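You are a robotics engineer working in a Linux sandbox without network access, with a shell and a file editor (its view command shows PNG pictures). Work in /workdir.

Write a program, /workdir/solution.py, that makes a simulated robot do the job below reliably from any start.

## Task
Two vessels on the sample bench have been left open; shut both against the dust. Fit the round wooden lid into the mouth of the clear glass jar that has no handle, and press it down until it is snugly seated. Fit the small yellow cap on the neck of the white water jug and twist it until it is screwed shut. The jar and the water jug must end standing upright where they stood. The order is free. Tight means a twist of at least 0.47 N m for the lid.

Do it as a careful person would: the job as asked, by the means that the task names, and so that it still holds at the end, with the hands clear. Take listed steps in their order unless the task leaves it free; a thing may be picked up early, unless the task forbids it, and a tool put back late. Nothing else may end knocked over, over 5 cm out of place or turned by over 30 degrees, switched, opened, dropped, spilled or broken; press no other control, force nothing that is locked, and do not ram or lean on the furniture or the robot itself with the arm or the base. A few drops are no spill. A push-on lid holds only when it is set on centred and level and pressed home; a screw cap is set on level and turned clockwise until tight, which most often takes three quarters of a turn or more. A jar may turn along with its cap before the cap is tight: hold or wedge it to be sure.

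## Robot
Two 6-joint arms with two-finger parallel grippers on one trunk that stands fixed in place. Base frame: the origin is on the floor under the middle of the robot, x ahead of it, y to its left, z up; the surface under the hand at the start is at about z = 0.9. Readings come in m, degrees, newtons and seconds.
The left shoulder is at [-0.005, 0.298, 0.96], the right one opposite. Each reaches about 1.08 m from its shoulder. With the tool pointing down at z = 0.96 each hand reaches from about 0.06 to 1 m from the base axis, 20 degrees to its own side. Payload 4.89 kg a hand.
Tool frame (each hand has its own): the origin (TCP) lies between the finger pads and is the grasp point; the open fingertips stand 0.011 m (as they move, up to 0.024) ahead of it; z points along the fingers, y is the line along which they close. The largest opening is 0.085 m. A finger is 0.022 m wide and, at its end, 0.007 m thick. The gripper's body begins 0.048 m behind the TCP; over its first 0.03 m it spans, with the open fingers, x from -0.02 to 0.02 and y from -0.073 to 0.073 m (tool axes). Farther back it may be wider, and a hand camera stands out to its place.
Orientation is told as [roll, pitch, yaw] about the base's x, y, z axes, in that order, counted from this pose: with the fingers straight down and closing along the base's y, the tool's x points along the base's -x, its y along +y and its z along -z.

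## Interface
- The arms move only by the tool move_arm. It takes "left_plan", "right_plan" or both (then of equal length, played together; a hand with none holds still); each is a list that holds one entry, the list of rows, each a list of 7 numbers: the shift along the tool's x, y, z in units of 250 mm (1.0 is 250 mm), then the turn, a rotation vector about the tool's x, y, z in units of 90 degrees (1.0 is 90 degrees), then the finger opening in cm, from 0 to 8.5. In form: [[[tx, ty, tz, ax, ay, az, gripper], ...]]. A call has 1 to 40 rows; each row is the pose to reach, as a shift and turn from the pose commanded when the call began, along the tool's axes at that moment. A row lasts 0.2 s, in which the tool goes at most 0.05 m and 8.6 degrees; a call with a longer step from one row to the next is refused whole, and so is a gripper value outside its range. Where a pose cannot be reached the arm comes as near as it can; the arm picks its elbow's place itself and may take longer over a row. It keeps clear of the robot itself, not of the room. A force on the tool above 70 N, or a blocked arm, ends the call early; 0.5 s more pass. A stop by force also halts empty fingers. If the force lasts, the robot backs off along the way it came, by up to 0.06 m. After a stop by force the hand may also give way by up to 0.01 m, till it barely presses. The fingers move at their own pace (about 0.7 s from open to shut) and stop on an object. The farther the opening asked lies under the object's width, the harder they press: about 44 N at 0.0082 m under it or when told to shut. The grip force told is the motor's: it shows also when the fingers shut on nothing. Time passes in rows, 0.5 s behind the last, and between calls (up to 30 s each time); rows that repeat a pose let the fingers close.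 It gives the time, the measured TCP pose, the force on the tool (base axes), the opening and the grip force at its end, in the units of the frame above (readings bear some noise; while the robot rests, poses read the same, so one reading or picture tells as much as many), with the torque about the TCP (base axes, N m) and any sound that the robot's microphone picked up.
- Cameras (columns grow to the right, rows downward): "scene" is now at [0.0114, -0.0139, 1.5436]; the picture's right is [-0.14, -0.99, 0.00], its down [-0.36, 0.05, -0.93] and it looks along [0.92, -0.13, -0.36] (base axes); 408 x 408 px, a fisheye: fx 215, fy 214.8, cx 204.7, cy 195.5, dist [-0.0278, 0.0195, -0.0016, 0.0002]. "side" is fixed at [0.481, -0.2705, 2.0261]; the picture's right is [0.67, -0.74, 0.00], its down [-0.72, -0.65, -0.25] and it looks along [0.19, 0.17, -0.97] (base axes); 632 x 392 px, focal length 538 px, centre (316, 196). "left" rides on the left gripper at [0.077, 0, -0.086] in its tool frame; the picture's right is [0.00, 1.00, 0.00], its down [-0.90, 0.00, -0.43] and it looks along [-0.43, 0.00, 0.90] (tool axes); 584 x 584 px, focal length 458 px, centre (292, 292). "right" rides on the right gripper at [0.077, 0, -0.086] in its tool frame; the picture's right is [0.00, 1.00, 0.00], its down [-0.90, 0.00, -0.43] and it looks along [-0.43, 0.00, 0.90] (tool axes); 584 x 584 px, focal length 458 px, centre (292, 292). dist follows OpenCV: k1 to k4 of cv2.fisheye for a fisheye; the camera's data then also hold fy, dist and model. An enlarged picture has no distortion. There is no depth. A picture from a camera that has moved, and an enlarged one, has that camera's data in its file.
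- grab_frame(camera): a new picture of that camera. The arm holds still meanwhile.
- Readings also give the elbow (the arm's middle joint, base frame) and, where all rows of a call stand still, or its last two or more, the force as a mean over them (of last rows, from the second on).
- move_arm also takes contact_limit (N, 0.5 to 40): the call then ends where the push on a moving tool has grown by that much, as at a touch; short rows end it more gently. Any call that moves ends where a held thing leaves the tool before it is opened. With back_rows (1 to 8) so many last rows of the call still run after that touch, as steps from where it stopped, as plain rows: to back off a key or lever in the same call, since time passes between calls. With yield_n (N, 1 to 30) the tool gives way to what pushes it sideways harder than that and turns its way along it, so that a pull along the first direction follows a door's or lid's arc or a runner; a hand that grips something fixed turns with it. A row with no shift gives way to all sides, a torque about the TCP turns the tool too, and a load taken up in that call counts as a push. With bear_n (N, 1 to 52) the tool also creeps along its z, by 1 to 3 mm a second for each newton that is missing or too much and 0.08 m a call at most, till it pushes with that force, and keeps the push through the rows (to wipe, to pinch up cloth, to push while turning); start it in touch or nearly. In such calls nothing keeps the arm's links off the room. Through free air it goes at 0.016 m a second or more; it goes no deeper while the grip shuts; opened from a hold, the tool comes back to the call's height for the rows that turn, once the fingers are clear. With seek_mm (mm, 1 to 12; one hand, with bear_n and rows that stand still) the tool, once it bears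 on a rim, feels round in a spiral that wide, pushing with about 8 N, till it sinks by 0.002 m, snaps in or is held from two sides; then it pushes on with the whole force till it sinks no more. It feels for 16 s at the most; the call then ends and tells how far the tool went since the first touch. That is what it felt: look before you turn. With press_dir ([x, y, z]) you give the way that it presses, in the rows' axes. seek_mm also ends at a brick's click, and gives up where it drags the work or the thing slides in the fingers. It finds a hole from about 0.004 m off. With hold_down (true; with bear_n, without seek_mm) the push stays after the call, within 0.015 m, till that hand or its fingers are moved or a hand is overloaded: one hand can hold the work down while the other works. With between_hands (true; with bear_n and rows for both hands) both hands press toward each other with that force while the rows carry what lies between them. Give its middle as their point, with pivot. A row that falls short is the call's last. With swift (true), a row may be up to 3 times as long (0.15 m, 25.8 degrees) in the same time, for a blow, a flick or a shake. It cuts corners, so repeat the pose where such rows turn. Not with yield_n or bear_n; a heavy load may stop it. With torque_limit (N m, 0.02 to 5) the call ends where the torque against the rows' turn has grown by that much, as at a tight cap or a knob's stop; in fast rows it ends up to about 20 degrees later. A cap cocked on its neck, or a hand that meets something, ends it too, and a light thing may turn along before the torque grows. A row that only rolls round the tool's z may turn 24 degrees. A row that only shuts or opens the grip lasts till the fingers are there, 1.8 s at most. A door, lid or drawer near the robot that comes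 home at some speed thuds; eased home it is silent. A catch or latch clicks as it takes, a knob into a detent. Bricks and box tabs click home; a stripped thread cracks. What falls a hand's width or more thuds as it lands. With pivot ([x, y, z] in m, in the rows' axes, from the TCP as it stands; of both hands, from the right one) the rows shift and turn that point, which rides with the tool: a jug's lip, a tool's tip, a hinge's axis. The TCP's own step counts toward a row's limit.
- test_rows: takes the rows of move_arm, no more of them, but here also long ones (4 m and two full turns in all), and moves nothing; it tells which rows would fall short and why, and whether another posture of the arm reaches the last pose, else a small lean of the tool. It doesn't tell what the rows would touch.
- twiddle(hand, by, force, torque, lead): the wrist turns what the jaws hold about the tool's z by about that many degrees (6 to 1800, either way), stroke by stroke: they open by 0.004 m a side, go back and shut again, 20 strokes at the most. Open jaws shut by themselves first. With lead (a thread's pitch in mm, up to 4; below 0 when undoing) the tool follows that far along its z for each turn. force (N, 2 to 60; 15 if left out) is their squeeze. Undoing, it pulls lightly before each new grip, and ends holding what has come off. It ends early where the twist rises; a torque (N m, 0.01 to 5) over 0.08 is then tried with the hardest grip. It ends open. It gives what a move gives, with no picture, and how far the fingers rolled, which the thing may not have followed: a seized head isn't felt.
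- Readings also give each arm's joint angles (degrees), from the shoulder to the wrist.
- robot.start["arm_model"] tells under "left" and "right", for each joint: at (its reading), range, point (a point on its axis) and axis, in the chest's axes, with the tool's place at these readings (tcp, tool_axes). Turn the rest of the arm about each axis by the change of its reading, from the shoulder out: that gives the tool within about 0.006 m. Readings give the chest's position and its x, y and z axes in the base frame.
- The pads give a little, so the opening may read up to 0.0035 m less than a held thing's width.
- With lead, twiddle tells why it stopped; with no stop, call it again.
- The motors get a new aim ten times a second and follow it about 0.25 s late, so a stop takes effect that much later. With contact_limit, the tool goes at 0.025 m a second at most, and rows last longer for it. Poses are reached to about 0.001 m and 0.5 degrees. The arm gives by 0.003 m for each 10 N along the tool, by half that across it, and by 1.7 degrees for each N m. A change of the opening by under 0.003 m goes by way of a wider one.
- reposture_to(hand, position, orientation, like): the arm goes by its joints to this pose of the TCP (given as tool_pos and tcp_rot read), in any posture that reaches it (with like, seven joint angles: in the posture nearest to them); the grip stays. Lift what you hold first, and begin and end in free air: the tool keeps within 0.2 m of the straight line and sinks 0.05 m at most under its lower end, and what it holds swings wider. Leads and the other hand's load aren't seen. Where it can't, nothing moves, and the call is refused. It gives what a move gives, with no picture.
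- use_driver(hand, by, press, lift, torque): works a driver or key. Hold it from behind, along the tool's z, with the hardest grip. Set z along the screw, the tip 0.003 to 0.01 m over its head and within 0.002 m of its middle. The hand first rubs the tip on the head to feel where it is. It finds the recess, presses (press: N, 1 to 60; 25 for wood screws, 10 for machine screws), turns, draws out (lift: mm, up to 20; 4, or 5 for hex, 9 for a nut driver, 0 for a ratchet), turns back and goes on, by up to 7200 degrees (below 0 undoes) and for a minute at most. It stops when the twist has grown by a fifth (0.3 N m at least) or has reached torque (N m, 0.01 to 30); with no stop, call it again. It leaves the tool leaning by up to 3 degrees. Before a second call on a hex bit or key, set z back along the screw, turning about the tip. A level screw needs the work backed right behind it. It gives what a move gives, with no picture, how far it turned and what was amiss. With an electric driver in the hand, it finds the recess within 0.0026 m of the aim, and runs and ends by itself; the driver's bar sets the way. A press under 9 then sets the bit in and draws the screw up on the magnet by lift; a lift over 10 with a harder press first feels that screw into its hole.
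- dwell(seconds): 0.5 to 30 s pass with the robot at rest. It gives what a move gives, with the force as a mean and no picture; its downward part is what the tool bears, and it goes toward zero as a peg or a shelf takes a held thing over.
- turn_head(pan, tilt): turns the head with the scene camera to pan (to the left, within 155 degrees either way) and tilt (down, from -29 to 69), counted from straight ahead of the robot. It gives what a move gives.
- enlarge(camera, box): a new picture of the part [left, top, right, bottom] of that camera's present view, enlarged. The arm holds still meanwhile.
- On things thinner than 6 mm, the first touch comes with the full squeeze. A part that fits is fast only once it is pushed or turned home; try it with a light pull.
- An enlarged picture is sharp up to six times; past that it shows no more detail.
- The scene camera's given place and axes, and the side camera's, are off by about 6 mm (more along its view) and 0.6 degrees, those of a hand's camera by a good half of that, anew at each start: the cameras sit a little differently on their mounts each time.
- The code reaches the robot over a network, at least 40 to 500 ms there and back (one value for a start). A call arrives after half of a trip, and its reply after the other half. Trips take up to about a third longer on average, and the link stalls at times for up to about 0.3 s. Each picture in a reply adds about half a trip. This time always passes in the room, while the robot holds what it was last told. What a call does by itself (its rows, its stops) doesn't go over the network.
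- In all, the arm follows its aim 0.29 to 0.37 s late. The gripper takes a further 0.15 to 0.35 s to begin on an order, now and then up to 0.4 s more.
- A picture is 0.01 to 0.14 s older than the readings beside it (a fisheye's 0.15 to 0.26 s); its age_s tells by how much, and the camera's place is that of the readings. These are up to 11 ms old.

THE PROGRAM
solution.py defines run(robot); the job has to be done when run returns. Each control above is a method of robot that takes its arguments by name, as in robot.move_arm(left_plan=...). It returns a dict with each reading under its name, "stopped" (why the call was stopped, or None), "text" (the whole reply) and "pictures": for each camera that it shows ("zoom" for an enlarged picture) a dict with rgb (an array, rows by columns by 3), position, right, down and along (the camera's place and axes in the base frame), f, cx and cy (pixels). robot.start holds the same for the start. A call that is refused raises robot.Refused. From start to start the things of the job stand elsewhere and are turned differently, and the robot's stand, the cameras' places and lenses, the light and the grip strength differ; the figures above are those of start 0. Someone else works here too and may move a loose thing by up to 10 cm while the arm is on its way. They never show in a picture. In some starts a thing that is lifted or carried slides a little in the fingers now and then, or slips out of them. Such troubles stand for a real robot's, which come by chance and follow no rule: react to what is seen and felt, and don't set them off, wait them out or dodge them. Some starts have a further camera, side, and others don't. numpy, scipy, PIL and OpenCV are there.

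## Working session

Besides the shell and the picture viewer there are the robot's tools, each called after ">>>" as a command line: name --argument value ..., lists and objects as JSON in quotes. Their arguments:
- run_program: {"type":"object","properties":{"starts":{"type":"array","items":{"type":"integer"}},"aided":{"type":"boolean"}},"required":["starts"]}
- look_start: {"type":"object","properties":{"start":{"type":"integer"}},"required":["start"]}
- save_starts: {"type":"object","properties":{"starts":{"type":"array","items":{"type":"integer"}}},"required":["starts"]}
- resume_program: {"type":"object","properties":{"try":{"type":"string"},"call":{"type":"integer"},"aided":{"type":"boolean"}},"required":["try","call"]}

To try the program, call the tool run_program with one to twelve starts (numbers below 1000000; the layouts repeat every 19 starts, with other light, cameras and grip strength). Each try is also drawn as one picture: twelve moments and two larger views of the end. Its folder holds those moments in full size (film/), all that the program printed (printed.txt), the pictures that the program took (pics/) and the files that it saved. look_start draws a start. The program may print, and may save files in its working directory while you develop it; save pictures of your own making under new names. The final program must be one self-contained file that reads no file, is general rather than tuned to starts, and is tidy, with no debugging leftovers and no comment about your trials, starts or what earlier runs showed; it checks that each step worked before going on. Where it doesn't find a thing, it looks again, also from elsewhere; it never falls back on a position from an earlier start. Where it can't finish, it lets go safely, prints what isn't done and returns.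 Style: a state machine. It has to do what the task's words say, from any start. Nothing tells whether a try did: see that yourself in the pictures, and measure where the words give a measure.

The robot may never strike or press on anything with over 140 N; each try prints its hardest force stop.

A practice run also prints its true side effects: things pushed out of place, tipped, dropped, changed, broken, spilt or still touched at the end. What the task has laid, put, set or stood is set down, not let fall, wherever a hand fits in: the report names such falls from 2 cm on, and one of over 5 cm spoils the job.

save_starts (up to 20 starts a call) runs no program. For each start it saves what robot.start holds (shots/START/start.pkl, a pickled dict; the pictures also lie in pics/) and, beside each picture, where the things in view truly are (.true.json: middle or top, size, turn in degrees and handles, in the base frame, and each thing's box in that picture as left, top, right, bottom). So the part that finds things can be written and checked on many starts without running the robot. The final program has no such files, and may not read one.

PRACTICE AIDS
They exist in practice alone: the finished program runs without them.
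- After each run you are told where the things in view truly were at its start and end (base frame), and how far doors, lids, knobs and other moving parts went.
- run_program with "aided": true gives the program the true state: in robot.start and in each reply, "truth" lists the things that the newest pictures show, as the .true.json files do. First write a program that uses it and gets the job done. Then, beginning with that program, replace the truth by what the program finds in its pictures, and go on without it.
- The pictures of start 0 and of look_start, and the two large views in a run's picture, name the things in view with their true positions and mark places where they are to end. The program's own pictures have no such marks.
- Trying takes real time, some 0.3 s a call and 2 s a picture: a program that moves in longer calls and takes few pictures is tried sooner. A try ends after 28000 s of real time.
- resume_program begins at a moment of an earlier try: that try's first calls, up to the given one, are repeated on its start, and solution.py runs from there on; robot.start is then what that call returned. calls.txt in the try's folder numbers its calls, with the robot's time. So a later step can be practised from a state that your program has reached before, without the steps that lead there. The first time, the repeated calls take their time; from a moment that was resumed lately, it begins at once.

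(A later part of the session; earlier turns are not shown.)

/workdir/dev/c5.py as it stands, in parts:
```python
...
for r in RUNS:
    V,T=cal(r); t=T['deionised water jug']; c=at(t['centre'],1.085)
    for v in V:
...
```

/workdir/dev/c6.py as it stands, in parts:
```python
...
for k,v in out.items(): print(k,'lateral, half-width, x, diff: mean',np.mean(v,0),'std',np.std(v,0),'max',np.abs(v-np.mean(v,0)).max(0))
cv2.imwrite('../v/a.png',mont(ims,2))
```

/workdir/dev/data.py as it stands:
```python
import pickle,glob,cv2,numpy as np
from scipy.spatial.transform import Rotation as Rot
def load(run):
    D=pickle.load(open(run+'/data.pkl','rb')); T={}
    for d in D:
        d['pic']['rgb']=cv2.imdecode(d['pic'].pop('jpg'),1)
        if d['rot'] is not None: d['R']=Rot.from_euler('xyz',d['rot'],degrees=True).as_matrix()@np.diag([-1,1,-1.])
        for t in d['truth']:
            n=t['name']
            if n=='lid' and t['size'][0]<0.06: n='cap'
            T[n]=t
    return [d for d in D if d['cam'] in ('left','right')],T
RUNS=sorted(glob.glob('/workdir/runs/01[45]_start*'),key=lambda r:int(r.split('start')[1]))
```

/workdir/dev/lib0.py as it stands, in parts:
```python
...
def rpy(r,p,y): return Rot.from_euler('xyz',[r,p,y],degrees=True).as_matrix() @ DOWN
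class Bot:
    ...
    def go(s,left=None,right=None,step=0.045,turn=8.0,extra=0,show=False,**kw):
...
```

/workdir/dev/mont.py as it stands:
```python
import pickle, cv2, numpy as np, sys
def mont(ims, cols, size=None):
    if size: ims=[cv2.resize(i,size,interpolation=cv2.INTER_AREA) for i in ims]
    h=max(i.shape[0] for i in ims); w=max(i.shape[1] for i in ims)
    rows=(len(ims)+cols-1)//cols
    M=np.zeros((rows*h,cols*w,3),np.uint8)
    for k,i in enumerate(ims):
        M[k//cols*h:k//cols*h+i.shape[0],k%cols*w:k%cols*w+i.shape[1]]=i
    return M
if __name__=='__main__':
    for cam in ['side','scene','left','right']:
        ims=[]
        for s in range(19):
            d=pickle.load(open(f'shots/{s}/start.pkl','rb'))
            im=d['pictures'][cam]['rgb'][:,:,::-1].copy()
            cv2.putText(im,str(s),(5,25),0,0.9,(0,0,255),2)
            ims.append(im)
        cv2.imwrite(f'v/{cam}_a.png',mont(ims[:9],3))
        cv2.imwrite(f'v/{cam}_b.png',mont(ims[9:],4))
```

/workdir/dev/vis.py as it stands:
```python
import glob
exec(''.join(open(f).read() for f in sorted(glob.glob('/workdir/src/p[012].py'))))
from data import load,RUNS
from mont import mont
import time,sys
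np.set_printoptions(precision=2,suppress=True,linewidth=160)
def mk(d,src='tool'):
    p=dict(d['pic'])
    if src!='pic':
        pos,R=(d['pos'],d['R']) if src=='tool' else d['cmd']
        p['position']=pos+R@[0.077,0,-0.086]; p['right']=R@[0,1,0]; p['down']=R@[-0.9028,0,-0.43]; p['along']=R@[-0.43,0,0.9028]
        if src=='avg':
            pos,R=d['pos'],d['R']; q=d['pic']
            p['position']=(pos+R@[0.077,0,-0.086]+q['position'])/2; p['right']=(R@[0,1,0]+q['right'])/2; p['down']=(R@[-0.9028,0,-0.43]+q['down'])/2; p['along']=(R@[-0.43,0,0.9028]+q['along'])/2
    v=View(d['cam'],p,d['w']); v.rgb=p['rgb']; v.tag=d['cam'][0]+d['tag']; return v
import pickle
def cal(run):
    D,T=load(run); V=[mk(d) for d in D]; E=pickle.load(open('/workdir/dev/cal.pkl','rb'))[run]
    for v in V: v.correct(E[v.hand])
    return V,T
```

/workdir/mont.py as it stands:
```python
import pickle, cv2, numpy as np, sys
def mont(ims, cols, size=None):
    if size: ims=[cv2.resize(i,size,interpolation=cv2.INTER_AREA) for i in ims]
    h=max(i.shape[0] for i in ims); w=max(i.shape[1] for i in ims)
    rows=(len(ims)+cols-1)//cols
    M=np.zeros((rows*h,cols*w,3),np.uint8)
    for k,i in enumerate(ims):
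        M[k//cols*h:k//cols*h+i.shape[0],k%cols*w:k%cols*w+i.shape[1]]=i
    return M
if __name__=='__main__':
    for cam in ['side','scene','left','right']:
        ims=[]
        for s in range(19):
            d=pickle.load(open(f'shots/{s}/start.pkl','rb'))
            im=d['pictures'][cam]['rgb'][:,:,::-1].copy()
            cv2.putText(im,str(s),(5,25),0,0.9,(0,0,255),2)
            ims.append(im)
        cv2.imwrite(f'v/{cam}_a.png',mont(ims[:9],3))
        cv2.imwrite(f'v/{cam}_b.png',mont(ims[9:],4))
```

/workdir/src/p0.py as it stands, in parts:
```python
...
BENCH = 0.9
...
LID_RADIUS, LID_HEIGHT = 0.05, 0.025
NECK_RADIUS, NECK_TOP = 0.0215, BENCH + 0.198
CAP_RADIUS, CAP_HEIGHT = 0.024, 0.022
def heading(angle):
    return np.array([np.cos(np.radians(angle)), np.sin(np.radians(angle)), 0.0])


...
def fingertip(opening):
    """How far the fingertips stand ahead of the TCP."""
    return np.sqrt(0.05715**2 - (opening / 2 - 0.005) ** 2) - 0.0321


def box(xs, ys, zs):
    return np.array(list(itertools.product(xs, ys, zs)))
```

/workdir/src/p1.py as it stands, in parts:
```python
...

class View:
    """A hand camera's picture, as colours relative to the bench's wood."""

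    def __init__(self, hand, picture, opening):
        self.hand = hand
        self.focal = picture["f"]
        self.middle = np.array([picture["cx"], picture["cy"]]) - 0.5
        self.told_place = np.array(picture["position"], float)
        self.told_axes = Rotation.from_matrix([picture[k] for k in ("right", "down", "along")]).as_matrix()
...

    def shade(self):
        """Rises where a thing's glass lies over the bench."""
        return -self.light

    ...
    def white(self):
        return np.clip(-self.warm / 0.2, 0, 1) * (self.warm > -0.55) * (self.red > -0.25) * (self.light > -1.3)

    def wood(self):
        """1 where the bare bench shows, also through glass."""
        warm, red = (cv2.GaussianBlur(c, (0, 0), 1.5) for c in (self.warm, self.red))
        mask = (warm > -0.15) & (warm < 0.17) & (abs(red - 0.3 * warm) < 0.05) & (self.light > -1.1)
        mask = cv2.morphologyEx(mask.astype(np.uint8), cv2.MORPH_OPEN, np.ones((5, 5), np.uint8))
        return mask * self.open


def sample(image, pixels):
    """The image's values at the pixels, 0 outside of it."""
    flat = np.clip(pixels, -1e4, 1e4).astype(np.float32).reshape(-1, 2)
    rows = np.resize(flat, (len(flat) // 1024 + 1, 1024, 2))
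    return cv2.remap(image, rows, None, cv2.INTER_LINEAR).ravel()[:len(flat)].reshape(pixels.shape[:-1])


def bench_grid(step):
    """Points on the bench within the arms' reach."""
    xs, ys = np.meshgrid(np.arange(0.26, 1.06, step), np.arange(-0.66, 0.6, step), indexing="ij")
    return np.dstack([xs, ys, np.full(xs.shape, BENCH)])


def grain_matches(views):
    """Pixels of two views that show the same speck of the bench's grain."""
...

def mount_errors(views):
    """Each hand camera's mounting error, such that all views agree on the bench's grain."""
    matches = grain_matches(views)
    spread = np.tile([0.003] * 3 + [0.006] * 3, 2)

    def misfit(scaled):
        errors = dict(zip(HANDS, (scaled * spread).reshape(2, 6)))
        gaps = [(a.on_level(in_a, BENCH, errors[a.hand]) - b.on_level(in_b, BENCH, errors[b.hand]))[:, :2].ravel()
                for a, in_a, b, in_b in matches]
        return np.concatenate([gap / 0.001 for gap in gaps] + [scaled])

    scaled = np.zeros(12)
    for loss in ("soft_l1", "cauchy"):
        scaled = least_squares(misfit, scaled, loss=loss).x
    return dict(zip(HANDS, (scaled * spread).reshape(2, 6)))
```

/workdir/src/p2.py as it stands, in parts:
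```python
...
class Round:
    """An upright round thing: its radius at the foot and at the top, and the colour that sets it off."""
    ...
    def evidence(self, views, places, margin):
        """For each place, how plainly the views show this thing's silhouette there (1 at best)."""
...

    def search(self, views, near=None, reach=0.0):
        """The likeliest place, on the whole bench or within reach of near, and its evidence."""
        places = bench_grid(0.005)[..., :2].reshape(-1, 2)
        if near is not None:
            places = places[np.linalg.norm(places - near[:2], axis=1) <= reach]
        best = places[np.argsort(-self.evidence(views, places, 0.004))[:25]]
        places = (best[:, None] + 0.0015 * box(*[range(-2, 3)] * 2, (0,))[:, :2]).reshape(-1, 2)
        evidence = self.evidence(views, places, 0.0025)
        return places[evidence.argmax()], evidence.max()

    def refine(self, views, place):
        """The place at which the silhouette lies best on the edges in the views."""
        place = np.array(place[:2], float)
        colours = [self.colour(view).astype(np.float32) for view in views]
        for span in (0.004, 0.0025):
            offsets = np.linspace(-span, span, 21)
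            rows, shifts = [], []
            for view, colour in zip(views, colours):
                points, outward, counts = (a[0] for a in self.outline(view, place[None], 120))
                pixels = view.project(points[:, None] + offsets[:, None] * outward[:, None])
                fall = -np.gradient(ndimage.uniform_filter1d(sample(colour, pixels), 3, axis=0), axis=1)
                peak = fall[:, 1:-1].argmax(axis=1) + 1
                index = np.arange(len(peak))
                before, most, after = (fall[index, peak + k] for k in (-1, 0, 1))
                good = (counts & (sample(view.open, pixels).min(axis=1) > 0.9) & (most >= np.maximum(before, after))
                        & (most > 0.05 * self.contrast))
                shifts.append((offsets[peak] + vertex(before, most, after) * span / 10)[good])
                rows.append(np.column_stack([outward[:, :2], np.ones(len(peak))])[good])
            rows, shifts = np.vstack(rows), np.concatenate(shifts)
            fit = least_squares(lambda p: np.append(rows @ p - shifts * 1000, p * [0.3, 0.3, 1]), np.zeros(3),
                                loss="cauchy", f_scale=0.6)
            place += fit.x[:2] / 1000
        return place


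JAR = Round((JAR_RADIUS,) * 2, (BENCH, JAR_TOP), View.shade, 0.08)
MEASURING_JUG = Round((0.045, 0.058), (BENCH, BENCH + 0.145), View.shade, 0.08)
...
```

```bash
cd /workdir/src && python3 - <<'E'
s=open('p1.py').read()
a=s.index('class View:'); b=s.index('    def shade(self)')
s=s[:a]+'''class Camera:
    """A hand's camera: its lens, and its place and axes in the tool's frame."""

    def __init__(self, picture, pose):
        self.place = (picture["position"] - pose.place) @ pose.axes
        self.axes = Rotation.from_matrix([picture[k] for k in ("right", "down", "along")]).as_matrix() @ pose.axes
        self.focal = picture["f"]
        self.middle = np.array([picture["cx"], picture["cy"]]) - 0.5
        self.error = np.zeros(6)

    def mount(self):
        """Place and axes, put right by the mount's error (a shift and a turn in the camera's axes)."""
        return self.place + self.error[:3] @ self.axes, Rotation.from_rotvec(self.error[3:]).as_matrix() @ self.axes


class View:
    """A hand camera's picture, as colours relative to the bench's wood."""

    def __init__(self, camera, pose, rgb):
        self.camera, self.pose = camera, pose
        log = np.log(cv2.GaussianBlur(rgb.astype(np.float32), (0, 0), 0.8) + 6)
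        self.light = log.mean(axis=2)
        self.warm = log[..., 0] - log[..., 2]
        self.red = log[..., 0] - log[..., 1]
        self.open = self.beside_fingers()
        woody = (self.warm > 0.18) & (self.warm < 0.62) & (self.light > 4.2) & (self.open > 0)
        for channel in (self.light, self.warm, self.red):
            channel -= np.median(channel[woody]) if woody.any() else 0.0

    @property
    def place(self):
        return self.pose.point(self.camera.mount()[0])

    @property
    def axes(self):
        return self.camera.mount()[1] @ self.pose.axes.T

    def project(self, points):
        seen = (points - self.place) @ self.axes.T
        return seen[..., :2] / np.maximum(seen[..., 2:], 1e-3) * self.camera.focal + self.camera.middle

    def on_bench(self, pixels):
        """Where the pixels' rays meet the bench."""
        rays = np.column_stack([(pixels - self.camera.middle) / self.camera.focal, np.ones(len(pixels))]) @ self.axes
        return self.place + rays * (BENCH - self.place[2]) / np.minimum(rays[:, 2:], -1e-3)

    def fill(self, mask, points, value):
        cv2.fillConvexPoly(mask, cv2.convexHull(np.clip(self.project(points), -1e4, 1e4).astype(np.int32)), value)

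    def beside_fingers(self):
        """1 where the hand does not hide the view."""
        mask = np.ones(self.light.shape, np.uint8)
        tip, half = fingertip(self.pose.opening), self.pose.opening / 2
        parts = [box((-0.02, 0.02), (-0.04, 0.04), (-0.06, -0.048))]
        for side in (-1, 1):
            parts.append(box((-0.011, 0.011), (side * half, side * (half + 0.008)), (tip - 0.04, tip)))
            parts.append(np.vstack([box((-0.015, 0.015), (side * half, side * (half + 0.012)), (tip - 0.025,)),
                                    box((-0.02, 0.02), (side * half, side * (half + 0.022)), (tip - 0.046,)),
                                    box((-0.02, 0.02), (side * 0.005, side * 0.07), (-0.07,))]))
        for corners in parts:
            self.fill(mask, self.pose.point(corners), 0)
        return cv2.erode(mask, np.ones((21, 21), np.uint8)).astype(np.float32)

'''+s[b:]
a=s.index('def mount_errors')
s=s[:a]+'''def calibrate(cameras, views):
    """Finds each camera's mounting error, such that all views agree on the bench's grain."""
    matches = grain_matches(views)
    spread = np.array([0.003] * 3 + [0.006] * 3)

    def misfit(scaled):
        for camera, error in zip(cameras, scaled.reshape(-1, 6)):
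            camera.error = error * spread
        gaps = [(a.on_bench(in_a) - b.on_bench(in_b))[:, :2].ravel() for a, in_a, b, in_b in matches]
        return np.concatenate([gap / 0.001 for gap in gaps] + [scaled])

    scaled = np.zeros(6 * len(cameras))
    for loss in ("soft_l1", "cauchy"):
        scaled = least_squares(misfit, scaled, loss=loss).x
    misfit(scaled)

'''
open('p1.py','w').write(s)
s=open('p0.py').read()
s=s.replace('NECK_RADIUS, NECK_TOP = 0.0215, BENCH + 0.198','JUG_RADIUS, JUG_TOP = 0.075, BENCH + 0.198\nMOUTH_RADIUS, MOUTH_TOP = 0.021, BENCH + 0.186')
s+='''
class Pose:
    """A hand's place, its tool axes (as columns) and its opening."""

    def __init__(self, place, axes, opening):
        self.place, self.axes, self.opening = np.array(place, float), axes, opening

    def point(self, local):
        return self.place + np.asarray(local) @ self.axes.T

    def shifted(self, shift):
        return Pose(self.place + shift, self.axes, self.opening)

    def opened(self, opening):
        return Pose(self.place, self.axes, opening)

'''
open('p0.py','w').write(s)
E
cd ../dev && python3 - <<'E'
s=open('vis.py').read()
a=s.index('def mk(')
s=s[:a]+'''import pickle
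def mkall(D):
    C={}; V=[]
    for d in D:
        pose=Pose(d['pos'],d['R'],d['w'])
        if d['cam'] not in C: C[d['cam']]=Camera(d['pic'],pose)
        v=View(C[d['cam']],pose,d['pic']['rgb']); v.rgb=d['pic']['rgb']; v.hand=d['cam']; v.tag=d['cam'][0]+d['tag']; V.append(v)
    return C,V
def cal(run):
    D,T=load(run); C,V=mkall(D); E=pickle.load(open('/workdir/dev/cal.pkl','rb'))[run]
    for h in C: C[h].error=E[h]
    return V,T
'''
open('vis.py','w').write(s)
E
cat > cache.py <<'E'
from vis import *
out={}
for run in RUNS:
    D,T=load(run); C,V=mkall(D); calibrate(list(C.values()),V); out[run]={h:c.error for h,c in C.items()}
pickle.dump(out,open('cal.pkl','wb'))
E
python3 cache.py
cat > c4.py <<'E'
from vis import *
S=[cal(r) for r in RUNS]
def best(m,V,c,mg=0.0015,k=4):
    P=c+0.001*box(range(-k,k+1),range(-k,k+1),(0,))[:,:2]
    return m.evidence(V,P,mg).max()
off=np.array((-0.0065,0.017))
for n,rs0,rs1,hs,o in (('measuring jug',(0.047,0.049,0.051,0.053),(0.056,0.058,0.06),(0.135,0.14,0.145,),off),):
  for h in hs:
    print(n,h)
    print(np.array([[np.mean([best(Round((r0,r1),(BENCH,BENCH+h),View.shade,0.08),V,np.array(T[n]['centre'][:2])+o,k=3) for V,T in S[:12:2]]) for r1 in rs1] for r0 in rs0]))
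M=Round((0.05,0.0585),(BENCH,BENCH+0.142),View.shade,0.08)
J=Round((0.049,0.049),(BENCH,BENCH+0.164),View.shade,0.08)
for V,T in S:
    j=np.array(T['sample jar']['centre'][:2]); m=np.array(T['measuring jug']['centre'][:2])+off
    print(np.array([best(J,V,j,k=10),best(M,V,j,k=10),best(J,V,m,k=10),best(M,V,m,k=10)]),end=' ')
E
python3 c4.py
```

```text
measuring jug 0.135
[[0.49 0.55 0.63]
 [0.5  0.61 0.66]
 [0.53 0.62 0.66]
 [0.47 0.55 0.57]]
measuring jug 0.14
[[0.51 0.59 0.64]
 [0.54 0.66 0.69]
 [0.57 0.68 0.68]
 [0.51 0.61 0.59]]
measuring jug 0.145
[[0.54 0.62 0.61]
 [0.61 0.69 0.64]
 [0.65 0.7  0.63]
 [0.58 0.62 0.55]]
[0.72 0.37 0.31 0.68] [0.65 0.37 0.27 0.72] [0.74 0.4  0.35 0.71] [0.64 0.27 0.33 0.67] [0.67 0.39 0.32 0.68] [0.71 0.31 0.33 0.71] [0.67 0.35 0.39 0.62] [0.74 0.4  0.4  0.67] [0.73 0.39 0.34 0.74] [0.59 0.21 0.45 0.65] [0.56 0.29 0.32 0.76] [0.67 0.36 0.33 0.7 ] [0.76 0.43 0.38 0.7 ] [0.63 0.32 0.44 0.65] [0.69 0.42 0.36 0.59] [0.71 0.36 0.35 0.65] [0.74 0.42 0.46 0.66] [0.66 0.38 0.33 0.73] [0.7  0.43 0.28 0.69] 
```

```bash
cd /workdir/src && python3 - <<'E'
s=open('p1.py').read()
s=s.replace('''    def wood(self):
''','''    def hollow(self):
        """Rises inside the jug's mouth, which is darker than its plastic and greyer than the bench."""
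        return -self.light - self.warm

    def wood(self):
''')
open('p1.py','w').write(s)
s=open('p2.py').read()
a=s.index('    def search('); b=s.index('    def refine(')
s=s[:a]+'''    def peaks(self, views, margin, near=None, reach=0.0):
        """The likeliest places, best first, on the whole bench or within reach of near."""
        grid = bench_grid(1.25 * min(margin, 0.008))[..., :2]
        inside = np.linalg.norm(grid - near[:2], axis=2) <= reach if near is not None else np.ones(grid.shape[:2], bool)
        evidence = np.full(inside.shape, -1.0)
        evidence[inside] = self.evidence(views, grid[inside], margin)
        tops = inside & (evidence == ndimage.maximum_filter(evidence, 5))
        return grid[tops][np.argsort(-evidence[tops])[:12]]

    def search(self, views, near=None, reach=0.0):
        """The likeliest place and its evidence."""
        places = self.peaks(views, 0.004, near, reach)
        around = box(range(-3, 4), range(-3, 4), (0,))[:, :2]
        for step, margin in ((0.002, 0.002), (0.0007, 0.0015)):
            trials = places[:, None] + step * around
            evidence = self.evidence(views, trials.reshape(-1, 2), margin).reshape(len(places), -1)
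            places = trials[np.arange(len(places)), evidence.argmax(axis=1)]
        return places[evidence.max(axis=1).argmax()], evidence.max()

'''+s[b:]
a=s.index('JAR = Round')
s=s[:a]+'''class Mouth(Round):
    """The water jug's open mouth: a level ring on top of white plastic."""

    def outline(self, view, places, count):
        outward = np.array([heading(a) for a in np.linspace(0, 360, count, endpoint=False)]) * np.ones((len(places), 1, 1))
        points = outward * self.radii[1] + np.column_stack([places, np.full(len(places), self.heights[1])])[:, None]
        return points, outward, np.ones(points.shape[:2], bool)

    def evidence(self, views, places, margin):
        plastic, weight = np.zeros(len(places)), np.full(len(places), 1e-6)
        for view in views:
            pixels = view.project(self.outline(view, places, 8)[0] - 0.025 * UP)
            plastic += sample(view.white() * view.open, pixels).sum(axis=1)
            weight += sample(view.open, pixels).sum(axis=1)
        return super().evidence(views, places, margin) * np.minimum(1.5 * plastic / weight, 1)


JAR = Round((JAR_RADIUS - 0.001,) * 2, (BENCH, JAR_TOP), View.shade, 0.08)
MEASURING_JUG = Round((0.0505, 0.0585), (BENCH, BENCH + 0.144), View.shade, 0.08)
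LID = Round((LID_RADIUS,) * 2, (BENCH + 0.009, BENCH + LID_HEIGHT), View.lid_colour, 0.6)
CAP = Round((CAP_RADIUS,) * 2, (BENCH, BENCH + CAP_HEIGHT), View.yellow, 0.6)
JUG = Round((0.055, 0.04), (BENCH + 0.02, BENCH + 0.16), View.white, 0.6)
MOUTH = Mouth((MOUTH_RADIUS,) * 2, (MOUTH_TOP,) * 2, View.hollow, 0.15)


def clutter_heights(views, step):
    """How high things may stand over each point of the bench: as high as no view sees bare wood past them."""
    grid = bench_grid(step)
    levels = grid[:, :, None] + np.arange(0.004, 0.3, step)[:, None] * UP
    bare, seen = np.zeros(levels.shape[:3]), np.zeros(levels.shape[:3])
    for view in views:
        pixels = view.project(levels)
        bare += sample(cv2.morphologyEx(view.wood(), cv2.MORPH_CLOSE, np.ones((9, 9))), pixels)
        seen += sample(view.open, pixels)
    free = bare > 0.15 * seen + 0.4
    bench = np.zeros(grid.shape[:2], np.uint8)
    cv2.fillConvexPoly(bench, cv2.convexHull(np.argwhere(free[..., 0] & (bare[..., 0] > 0.8 * seen[..., 0]))[:, ::-1]), 1)
    return np.cumprod(~free, axis=2).sum(axis=2) * step * bench, bench

'''
open('p2.py','w').write(s)
E
cd ../dev; cat > c3.py <<'E'
from vis import *
ims=[]
for run in RUNS:
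    V,T=cal(run); s=run[-2:]; t=time.time()
    c=np.array(T['deionised water jug']['centre'][:2])
    P=JUG.peaks(V,0.03); ev=JUG.evidence(V,P,0.03)
    s+=' jug '+' '.join('%.2f%s'%(e,np.round((p-c)*1000).astype(int)) for p,e in zip(P[:3],ev))
    p,e=MOUTH.search(V); q=MOUTH.refine(V,p); s+=' mouth %.2f %s'%(e,np.round((q-c)*1000,1))
    p,e=JAR.search(V); q=JAR.refine(V,p); s+=' jar %.2f %s'%(e,np.round((q-T['sample jar']['centre'][:2])*1000,1))
    print(s,'%.0fs'%(time.time()-t))
    H,B=clutter_heights(V,0.008)
    im=cv2.applyColorMap(np.uint8(np.clip(H/0.2,0,1)*255),cv2.COLORMAP_TURBO); im[B==0]=90
    im=cv2.resize(im[::-1,::-1],None,fx=2,fy=2,interpolation=0); cv2.putText(im,run[-2:],(3,190),0,0.6,(255,255,255),2); ims.append(im)
cv2.imwrite('../v/a.png',mont(ims,5))
E
python3 c3.py
```

```text
38 jug 0.71[-23  18] 0.56[-143  628] 0.46[-523  368] mouth 0.36 [-585.6  409.6] jar 0.72 [-0.1 -0.2] 4s
39 jug 0.76[-25  -4] 0.57[-165  456] 0.49[-535   76] mouth 0.38 [ 134.9 -242.6] jar 0.65 [-0.  -0.1] 4s
40 jug 0.72[-31  -5] 0.71[ -1 -15] 0.62[-111  405] mouth 0.38 [ 188.3 -283.9] jar 0.74 [0.1 0.4] 4s
41 jug 0.60[139 355] 0.58[-11   5] 0.53[209  95] mouth 0.42 [-1.2 -5.6] jar 0.64 [0.2 0.2] 4s
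42 jug 0.78[-14  -8] 0.64[-94 462] 0.54[-414   92] mouth 0.55 [-0.2 -0.4] jar 0.68 [0.4 0.5] 4s
43 jug 0.77[-6  7] 0.58[-76 567] 0.49[ -6 267] mouth 0.38 [ 220.9 -122.6] jar 0.71 [0.6 0.5] 4s
44 jug 0.76[-22  -9] 0.61[-102  541] 0.45[148 391] mouth 0.41 [ 195.1 -147.2] jar 0.67 [ 0.2 -0.1] 4s
45 jug 0.81[-8 -1] 0.58[ 32 489] 0.51[192 179] mouth 0.75 [0.3 0.6] jar 0.74 [0.7 0.7] 4s
46 jug 0.68[-39  -2] 0.56[-229  468] 0.47[-579   88] mouth 0.38 [  69.6 -234.4] jar 0.73 [0.3 0.1] 4s
47 jug 0.79[-15   0] 0.56[ 15 510] 0.49[-355  200] mouth 0.48 [-0.  0.] jar 0.59 [ 0.1 -0.3] 4s
48 jug 0.81[-24  -3] 0.59[-44 527] 0.50[-364  477] mouth 0.58 [-0.7 -0.1] jar 0.56 [0.1 0.1] 4s
49 jug 0.70[-29  24] 0.60[-199  614] 0.47[-519  564] mouth 0.43 [-0.1 -0.8] jar 0.67 [0.3 1.6] 4s
50 jug 0.77[-17 -10] 0.52[-47 490] 0.48[103 180] mouth 0.49 [-0.5 -0.3] jar 0.76 [0.3 0.1] 4s
51 jug 0.64[0 6] 0.57[200 566] 0.49[260 166] mouth 0.73 [ 0.1 -0. ] jar 0.63 [0.6 0.6] 4s
52 jug 0.68[2 0] 0.68[-38 -10] 0.59[-238  530] mouth 0.34 [-0.8 -1. ] jar 0.70 [ 0.3 -0. ] 4s
53 jug 0.77[ 0 10] 0.59[-160  560] 0.55[-120  560] mouth 0.41 [ 1.2 -0.2] jar 0.71 [0.6 0. ] 5s
54 jug 0.72[-8 10] 0.60[-158  560] 0.50[-98 190] mouth 0.57 [-0.7 -0.2] jar 0.75 [-0.   0.2] 5s
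55 jug 0.79[-18   7] 0.57[-168  487] 0.52[-98 187] mouth 0.50 [ 0.6 -0.9] jar 0.66 [0.3 0.1] 5s
56 jug 0.78[-10   3] 0.58[-160  613] 0.49[-90 333] mouth 0.54 [-0.7 -0.3] jar 0.69 [ 0.1 -0.3] 4s
```

View /workdir/v/a.png

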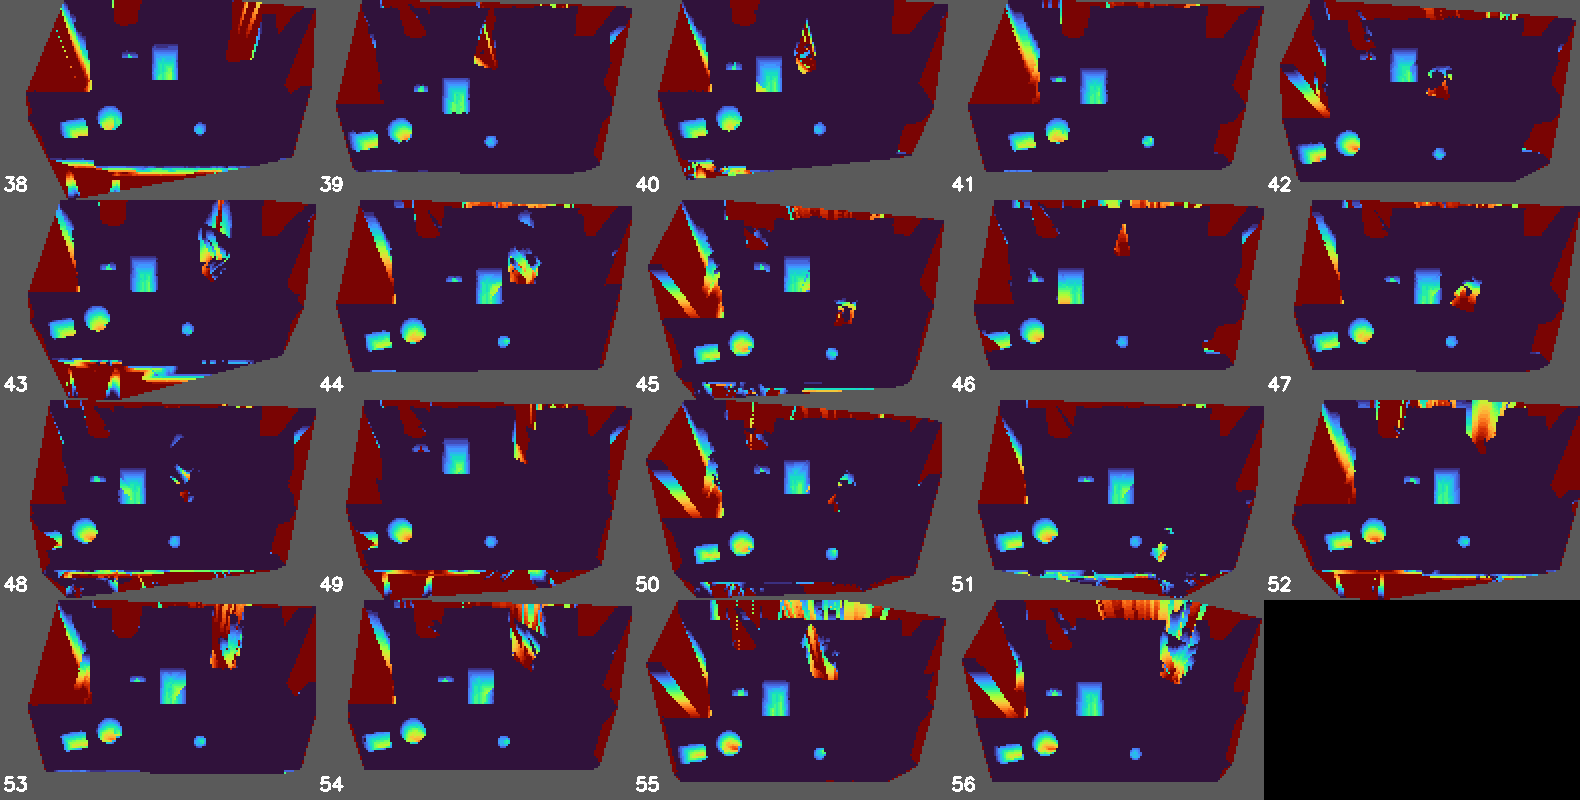

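```bash
cd /workdir; cat dev/e7.py dev/e8.py; cut -c1-200 runs/009_start2/printed.txt | head -60
```

```text
def run(robot):
    b=Bot(robot)
    cap=see(robot,'lid',0.048); jug=see(robot,'deionised water jug'); lid=see(robot,'lid',0.1)
    look=rpy(0,-64.5,-90)
    b.go(left=([0.5,0.33,1.33],look,8.5),right=([0.5,-0.15,1.15],rpy(0,0,0),5),extra=2); robot.grab_frame(camera='left'); print(b.pose('right'))
    b.go(right=([0.5,-0.15,1.15],rpy(0,0,90),5),extra=2); robot.grab_frame(camera='left'); print(b.pose('right'))
    b.go(right=([0.5,-0.15,1.15],rpy(0,0,90),7),extra=2); robot.grab_frame(camera='left')
    b.go(left=([lid[0],lid[1],1.1],rpy(0,0,0),0))
    b.go(left=([lid[0],lid[1],0.96],rpy(0,0,0),0))
    r=b.go(left=([lid[0],lid[1],0.94],rpy(0,0,0),0),step=0.002,contact_limit=4); ft(r,'touch')
    r=b.go(left=([lid[0]-0.06,lid[1]+0.0,r['left_tool_pos'][2]],rpy(0,0,0),0),step=0.006,bear_n=6); ft(r,'drag'); print(r['left_tool_pos']); see(robot,'lid',0.1)
    b.go(left=([lid[0]-0.06,lid[1],1.1],rpy(0,0,0),0)); err(b); b.sync()
    b.go(left=([0.35,0.3,1.25],rpy(0,0,0),0))
    T=20;Y=20
    b.go(right=capose(cap,1.1,Y,T,0.07)); b.go(right=capose(cap,1.0,Y,T,0.07)); cap=see(robot,'lid',0.048,'right')
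    b.go(right=capose(cap,0.9135,Y,T,0.07),step=0.015)
    r=b.go(right=capose(cap,0.9135,Y,T,0.0),extra=2); fr(r,'grip')
    r=b.go(right=capose(cap,1.16,Y,T,0.0),step=0.03); 
    Y=70
    r=b.go(right=capose(jug,1.16,Y,T,0.0),step=0.03); jug=see(robot,'deionised water jug',None,'right')
    r=b.go(right=capose(jug,1.125,Y,T,0.0),step=0.01); jug=see(robot,'deionised water jug',None,'right'); err(b)
    r=b.go(right=capose(jug,1.08,Y,T,0.0),step=0.002,contact_limit=4); fr(r,'touch'); both(robot,'right')
    z=r['right_tool_pos'][2]-capose(jug,0,Y,T)[0][2]
    def loaded(y,z,F,g):
        p,R,_=capose(jug,z,y,T); f=R.T@[0,0,-F]
        return p+R@(f*[0.00015,0.00015,0.0003]),R,g
    def arc(y0,y1,z0,z1,F,g,turn=6,**kw):
        n=max(1,int(np.ceil(abs(y1-y0)/turn))); p0,R0=b.cmd['right']; rows=[]
        for k in range(1,n+1):
            p,R,_=loaded(y0+(y1-y0)*k/n,z0+(z1-z0)*k/n,F,g)
            rows.append([*map(float,R0.T@(p-p0)/0.25),*map(float,Rot.from_matrix(R0.T@R).as_rotvec()/(np.pi/2)),g])
        b.last=robot.move_arm(right_plan=[rows+[rows[-1]]*2],**kw); b.cmd['right']=(p,R); b.grip['right']=g
        return b.last
    for k in range(3):
        r=b.go(right=loaded(Y,z,8,0),step=0.002,extra=2); fr(r,'load')
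        dz=-0.0009 if k<2 else -0.0005
        r=arc(Y,Y-(80 if k<2 else 70),z,z+dz,8,0); z+=dz; fr(r,'turn'); both(robot,'right')
        if k==2: break
        b.go(right=loaded(Y-80,z,0,0),step=0.002); r=b.go(right=loaded(Y-80,z,0,6),extra=1); fr(r,'open')
        arc(Y-80,Y,z,z,0,6,turn=8); r=b.go(right=loaded(Y,z,0,0),extra=1); fr(r,'shut')
    y=Y-70
    for F in (20,35,50):
        r=b.go(right=loaded(y,z,F,0),step=0.002,extra=2); fr(r,'load'); both(robot,'right')
    for k in range(8):
        r=arc(y,y-6,z,z,50,0,turn=2); y-=6; fr(r,'turn'); both(robot,'right')
        if r['right_ft_torque'][2]>0.7: break
    r=b.go(right=loaded(y,z,0,0),step=0.002,extra=2); fr(r,'unload'); both(robot,'right')
    r=b.go(right=loaded(y,z,0,6),extra=1); fr(r,'open'); both(robot,'right')
    r=b.go(right=loaded(y,z+0.06,0,6),extra=1); both(robot,'right')
def run(robot):
    b=Bot(robot); b.grip['right']=6
    jug=see(robot,'lid',0.048,'right'); T=20; Y=35
    b.go(right=capose(jug,1.15,Y,T,0.06)); b.go(right=capose(jug,1.0935,Y,T,0.06),step=0.01)
    r=b.go(right=capose(jug,1.0935,Y,T,0.0),extra=3); fr(r,'shut')
    ax=np.array([jug[0],jug[1],0])
    def step(F,turn):
        p,R=b.cmd['right']; f=np.array(b.last['right_contact_force'])
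        d=(f-[0,0,F])*[0.0003,0.0003,0.00055]
        Q=Rot.from_euler('z',-turn,degrees=True).as_matrix()
        r=b.go(right=(ax+Q@(p+d-ax),Q@R,0),step=0.004,turn=2,extra=3)
        pm,Rm=b.pose('right'); lever=pm-ax; f=np.array(r['right_contact_force']); t=np.array(r['right_ft_torque'])
        lever[2]-=0.9; M=t+np.cross(lever,f)
        fr(r,'F%d turn%d'%(F,turn)); print('      M',np.round(M,2)); both(robot,'right'); return M[2]
    for F in (20,40,55,55): step(F,0)
    for k in range(8):
        if step(55,5)>0.8: break
    for F in (30,5): step(F,0)
    r=b.go(right=(*b.cmd['right'],6),extra=1); fr(r,'open'); both(robot,'right')
    r=b.go(right=capose(jug,1.15,Y-30,T,0.06),extra=1); both(robot,'right')
      truth lid [0.54, -0.15, 0.911] 90.0 0 [0.9, 0.922]
      truth deionised water jug [0.821, -0.095, 0.999] -164.0 0 [0.9, 1.098]
      truth lid [0.58, 0.21, 0.913] 90.0 0 [0.9, 0.925]
(array([ 0.5   , -0.1494,  1.1503]), array([[-1.        ,  0.        ,  0.        ],
       [ 0.        ,  0.99999848,  0.00174533],
       [ 0.        ,  0.00174533, -0.99999848]]))
(array([ 0.4996, -0.15  ,  1.1504]), array([[ 0.00174533, -0.9999924 ,  0.0034876 ],
       [-0.99999695, -0.00173923,  0.00175141],
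       [-0.00174533, -0.00349065, -0.99999238]]))
STOP stopped in row 8 (left hand): the force on the tool changed by as much as was asked; the commanded pose now lies on the row's line, as far along as the tool got
touch t 17.7 L [0.5, 0.9, 0.3] [0.02, 0.01, -0.01] R [0.4, -0.1, -0.3] [0.02, 0.02, -0.02] z 0.9493 1.1504 0.0 0.0704 stopped in row 8 (left hand): the force on the tool changed by as much as was aske
drag t 20.6 L [2.0, -0.1, 4.0] [0.0, -0.03, -0.02] R [-0.1, 0.1, 0.3] [-0.05, 0.02, -0.03] z 0.9493 1.1503 0.0 0.0704  
[0.5203, 0.2103, 0.9493]
      truth lid [0.521, 0.21, 0.913] 90.0 0 [0.9, 0.925]
   err  [([0.0, 0.4, -2.5], [0.0, 0.1, 0.0]), ([-0.3, 0.1, 0.3], [0.1, -0.2, -0.0])]
      truth lid [0.54, -0.15, 0.911] 90.0 0 [0.9, 0.922]
grip t 32.0 [0.5354, -0.1521, 0.9262] [0.2, -20.0, 19.9] F [0.4, -0.5, -0.2] T [-0.01, 0.01, 0.02] w 0.0478 26.2 
      truth deionised water jug [0.821, -0.095, 0.999] -164.0 0 [0.9, 1.098]
      truth deionised water jug [0.821, -0.095, 0.999] -164.0 0 [0.9, 1.098]
   err  [([-0.7, 0.1, -0.3], [-0.1, -0.1, 0.1]), ([-0.6, -0.2, -0.7], [-0.1, 0.1, 0.1])]
STOP stopped in row 17 (right hand): the force on the tool changed by as much as was asked; the commanded pose now lies on the row's line, as far along as the tool got
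touch t 43.0 [0.8185, -0.0998, 1.1086] [0.0, -19.9, 70.1] F [-0.5, 0.3, 0.2] T [0.02, -0.1, 0.0] w 0.0478 26.5 ["stopped in row 17 (right hand): the force on the tool changed by as much as was asked; 
      jug [0.82, -0.095, 0.999] -164.0 0 cap [0.82, -0.095, 1.093] 140.0 0 rel 56
load t 44.7 [0.8191, -0.0992, 1.1086] [0.1, -19.8, 70.1] F [-2.5, -2.6, 3.4] T [-0.01, 0.04, -0.01] w 0.0478 26.8 
turn t 48.5 [0.8172, -0.0933, 1.108] [-0.3, -20.0, -10.1] F [1.3, 0.7, 5.0] T [-0.33, 0.06, 0.07] w 0.0478 26.2 
      jug [0.822, -0.094, 0.999] -169.0 1 cap [0.822, -0.095, 1.093] 60.0 1 rel 131
open t 51.3 [0.8171, -0.0944, 1.1081] [0.1, -19.8, -10.2] F [-0.7, 0.2, -0.2] T [0.0, -0.01, 0.0] w 0.0608 0.1 
shut t 56.4 [0.82, -0.0987, 1.108] [-0.1, -20.5, 70.0] F [-0.4, 0.1, -0.1] T [-0.02, 0.0, -0.01] w 0.0477 27.0 
load t 58.1 [0.82, -0.0988, 1.108] [-0.1, -20.6, 70.1] F [0.9, 0.4, 3.7] T [0.02, 0.02, 0.02] w 0.0477 26.5 
turn t 62.0 [0.8165, -0.0924, 1.1072] [0.2, -20.3, -9.9] F [-2.3, 1.5, 3.0] T [0.09, -0.01, 0.06] w 0.0477 26.8 
      jug [0.823, -0.093, 0.999] -170.0 0 cap [0.823, -0.093, 1.092] -20.0 0 rel 210
open t 64.8 [0.8165, -0.0936, 1.1073] [0.0, -19.8, -9.9] F [0.0, -0.2, -0.1] T [0.01, 0.01, -0.02] w 0.061 0.0 
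shut t 69.9 [0.8203, -0.0991, 1.1076] [0.1, -20.4, 70.1] F [0.1, -0.1, -0.8] T [0.0, 0.01, 0.01] w 0.0476 27.2 
load t 71.4 [0.8203, -0.099, 1.1076] [0.0, -20.4, 70.1] F [0.3, -2.2, 3.2] T [-0.01, 0.04, 0.02] w 0.0476 26.6 
turn t 74.8 [0.8166, -0.0935, 1.1069] [0.2, -20.2, -0.1] F [-2.8, 2.8, 5.8] T [-0.05, -0.07, -0.01] w 0.0476 26.8 
      jug [0.823, -0.093, 0.999] -170.0 0 cap [0.824, -0.093, 1.091] -90.0 1 rel 280
load t 76.5 [0.8165, -0.0931, 1.1068] [0.1, -20.3, -0.1] F [-1.6, 2.8, 10.7] T [-0.1, -0.04, 0.01] w 0.0476 26.6 
      jug [0.823, -0.092, 0.999] -171.0 0 cap [0.824, -0.093, 1.091] -91.0 0 rel 280
load t 78.3 [0.8166, -0.093, 1.1068] [0.1, -20.3, -0.2] F [-5.5, 2.6, 16.7] T [-0.06, 0.05, -0.02] w 0.0476 26.5 
      jug [0.823, -0.092, 0.999] -171.0 0 cap [0.824, -0.093, 1.091] -90.0 0 rel 279
load t 80.2 [0.8166, -0.0924, 1.1067] [0.3, -20.6, -0.2] F [-7.5, 3.3, 22.3] T [-0.08, 0.05, -0.01] w 0.0476 26.9 
      jug [0.824, -0.092, 0.999] -170.0 0 cap [0.824, -0.092, 1.091] -90.0 0 rel 280
turn t 82.1 [0.8162, -0.0919, 1.1065] [0.4, -21.0, -6.1] F [-5.3, 4.0, 21.5] T [-0.01, 0.05, 0.03] w 0.0476 27.3 
      jug [0.823, -0.092, 0.999] -171.0 0 cap [0.823, -0.092, 1.091] -96.0 0 rel 285
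turn t 83.9 [0.8167, -0.0917, 1.1066] [0.6, -20.7, -12.2] F [-3.9, 2.4, 21.1] T [-0.01, -0.09, 0.05] w 0.0476 26.9 
      jug [0.824, -0.093, 0.999] -171.0 0 cap [0.824, -0.093, 1.091] -102.0 0 rel 291
turn t 85.8 [0.8171, -0.0914, 1.1067] [0.6, -20.6, -18.1] F [-4.4, 4.9, 22.9] T [-0.09, -0.08, 0.05] w 0.0476 26.5 
      jug [0.824, -0.093, 0.999] -171.0 0 cap [0.824, -0.094, 1.091] -108.0 1 rel 297
turn t 87.6 [0.8188, -0.091, 1.1065] [0.6, -20.8, -24.1] F [1.0, 4.5, 23.0] T [-0.14, -0.1, 0.16] w 0.0476 26.3 
      jug [0.825, -0.093, 0.999] -174.0 0 cap [0.825, -0.094, 1.091] -114.0 1 rel 300
turn t 89.5 [0.8201, -0.0926, 1.1061] [0.7, -21.1, -29.9] F [6.2, 1.2, 23.6] T [-0.24, -0.05, 0.19] w 0.0476 26.6 
      jug [0.826, -0.096, 0.999] -179.0 0 cap [0.826, -0.096, 1.091] -120.0 0 rel 301
turn t 91.3 [0.8197, -0.0934, 1.1061] [0.8, -21.0, -35.8] F [5.1, -1.8, 22.0] T [-0.28, -0.15, 0.16] w 0.0476 26.7 
      jug [0.826, -0.097, 0.999] 179.0 0 cap [0.826, -0.097, 1.091] -126.0 0 rel 305
turn t 93.2 [0.8199, -0.0933, 1.1061] [1.0, -21.0, -42.0] F [0.4, -1.6, 22.8] T [-0.17, -0.23, 0.37] w 0.0476 26.3 
      jug [0.825, -0.098, 0.999] 177.0 0 cap [0.825, -0.098, 1.091] -132.0 0 rel 309
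turn t 95.0 [0.8198, -0.0926, 1.1057] [1.0, -20.8, -47.8] F [-0.6, -1.5, 21.6] T [-0.16, -0.2, 0.3] w 0.0476 26.4 
      jug [0.825, -0.098, 0.999] 172.0 0 cap [0.825, -0.098, 1.091] -137.0 0 rel 309
unload t 97.9 [0.8198, -0.0917, 1.106] [0.7, -20.2, -48.3] F [0.2, -0.6, 1.0] T [0.13, -0.35, 0.01] w 0.0476 26.4 
      jug [0.824, -0.097, 0.999] 171.0 0 cap [0.824, -0.097, 1.091] -137.0 0 rel 308
```

```bash
cd /workdir; cat > dev/e11.py <<'E'
def run(robot):
    b=Bot(robot); R=rpy(0,-25,10); p=np.array([0.7,-0.2,1.25])
    def e(t):
        print(t,np.round((b.pose('right')[0]-b.cmd['right'][0])*1000,1),np.round(np.degrees(Rot.from_matrix(b.pose('right')[1]@b.cmd['right'][1].T).as_rotvec()),2),b.last['right_contact_force'])
    b.go(right=(p,R,6)); e('arrive')
    for k in range(3): b.go(right=(p,R,6),extra=1); e('still')
    for k in range(4): p=p+[0.001,0,0]; b.go(right=(p,R,6)); e('+1mm x')
    for k in range(4): p=p-[0,0,0.01]; b.go(right=(p,R,6)); e('-10mm z')
    for k in range(3): p=p+[0,0,0.01]; b.go(right=(p,R,6),extra=2); e('+10mm z')
    for k in range(3): p=p-[0,0,0.01]; b.go(right=(p,R,6),contact_limit=3); e('-10mm z guarded')
    for k in range(4): R=rpy(0,-25,7-3*k); b.go(right=(p,R,6),extra=2); e('turn')
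E
cat dev/lib0.py dev/e11.py > solution.py
```

```text
(no output)
```

>>> run_program --starts '[40]' --aided true

```text
start 40: the program ran to its end; ended at 28 s after 22 calls; force stops 0; side effects: none; picture: runs/016_start40/film.png
truly, at the start (base frame, m): sample jar middle [0.533, 0.007, 0.982], turned 80.0 degrees; deionised water jug middle [0.821, -0.095, 0.999], turned -164.0 degrees; lid middle [0.58, 0.21, 0.913], turned 90.0 degrees; lid middle [0.54, -0.15, 0.911], turned 90.0 degrees; measuring jug middle [0.58, -0.308, 0.972], turned -70.0 degrees; sponge middle [0.54, 0.35, 0.916]
truly, at the end (base frame, m): sample jar middle [0.533, 0.007, 0.982], turned 80.0 degrees; deionised water jug middle [0.821, -0.095, 0.999], turned -164.0 degrees; measuring jug middle [0.58, -0.308, 0.972], turned -70.0 degrees; lid middle [0.54, -0.15, 0.911], turned 90.0 degrees; ink pad middle [0.76, 0.052, 0.908], turned -90.0 degrees; analyser plug middle [1.039, -0.39, 1.06], turned 90.0 degrees; lid middle [0.58, 0.21, 0.913], turned 90.0 degrees; analyser cord middle [0.917, -0.437, 0.944]; sponge middle [0.54, 0.35, 0.916]
arrive [ 0.3 -0.4  0.4] [ 0.14  0.23 -0.12] [0.2, 0.5, -0.1]
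still [ 0.1 -0.4  0.6] [ 0.18  0.03 -0.22] [0.1, -0.3, -0.6]
still [ 0.2 -0.4  0.6] [ 0.18  0.03 -0.22] [0.2, -0.3, 0.3]
still [ 0.2 -0.4  0.6] [ 0.18  0.03 -0.22] [0.0, 0.9, 0.2]
+1mm x [-0.1 -0.2  0.7] [ 0.18  0.03 -0.22] [0.2, 0.0, 0.1]
+1mm x [-0.1  0.1 -0.5] [ 0.18  0.03 -0.22] [-0.6, 0.5, 0.1]
+1mm x [ 0.2 -0.5 -0.3] [ 0.18  0.03 -0.22] [-0.7, 0.5, -1.1]
+1mm x [ 0.2 -0.3 -0.4] [ 0.18  0.03 -0.22] [0.4, 0.8, 0.0]
-10mm z [ 0.4 -1.3 -0.2] [ 0.18  0.03 -0.22] [-0.8, -0.9, -0.2]
-10mm z [-0.2 -1.2  0.1] [ 0.18  0.03 -0.22] [0.6, -0.2, -0.1]
-10mm z [-0.5 -1.3 -0.1] [ 0.18  0.03 -0.22] [-0.4, 0.5, -0.8]
-10mm z [-0.5 -1.2  0.2] [ 0.18  0.03 -0.22] [-0.3, 0.3, -0.2]
+10mm z [-0.6 -1.3 -0.6] [ 0.18  0.03 -0.22] [0.4, -0.3, -0.3]
+10mm z [-0.8 -0.6  0.1] [ 0.18  0.03 -0.22] [-0.2, -0.4, 0.1]
+10mm z [-0.6 -0.9 -0.6] [ 0.18  0.03 -0.22] [0.4, -0.1, 0.5]
-10mm z guarded [-0.6 -0.6 -0.1] [ 0.18  0.03 -0.22] [-0.3, 0.4, 0.7]
-10mm z guarded [ 0.3 -0.7 -0.3] [ 0.18  0.03 -0.22] [-0.1, 0.3, 0.0]
-10mm z guarded [ 0.1 -0.7  0. ] [ 0.18  0.03 -0.22] [-0.1, -0.1, -0.9]
turn [ 0.  -0.6  0. ] [0.18 0.02 0.08] [0.7, 0.6, 0.0]
turn [ 0.  -0.6  0. ] [ 0.18  0.01 -0.22] [-0.4, -0.4, -0.5]
turn [ 0.  -0.5  0. ] [0.18 0.   0.18] [0.3, 0.8, 0.7]
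turn [ 0.2 -0.9  0.2] [ 0.18 -0.01 -0.12] [0.7, -0.6, 0.6]
```

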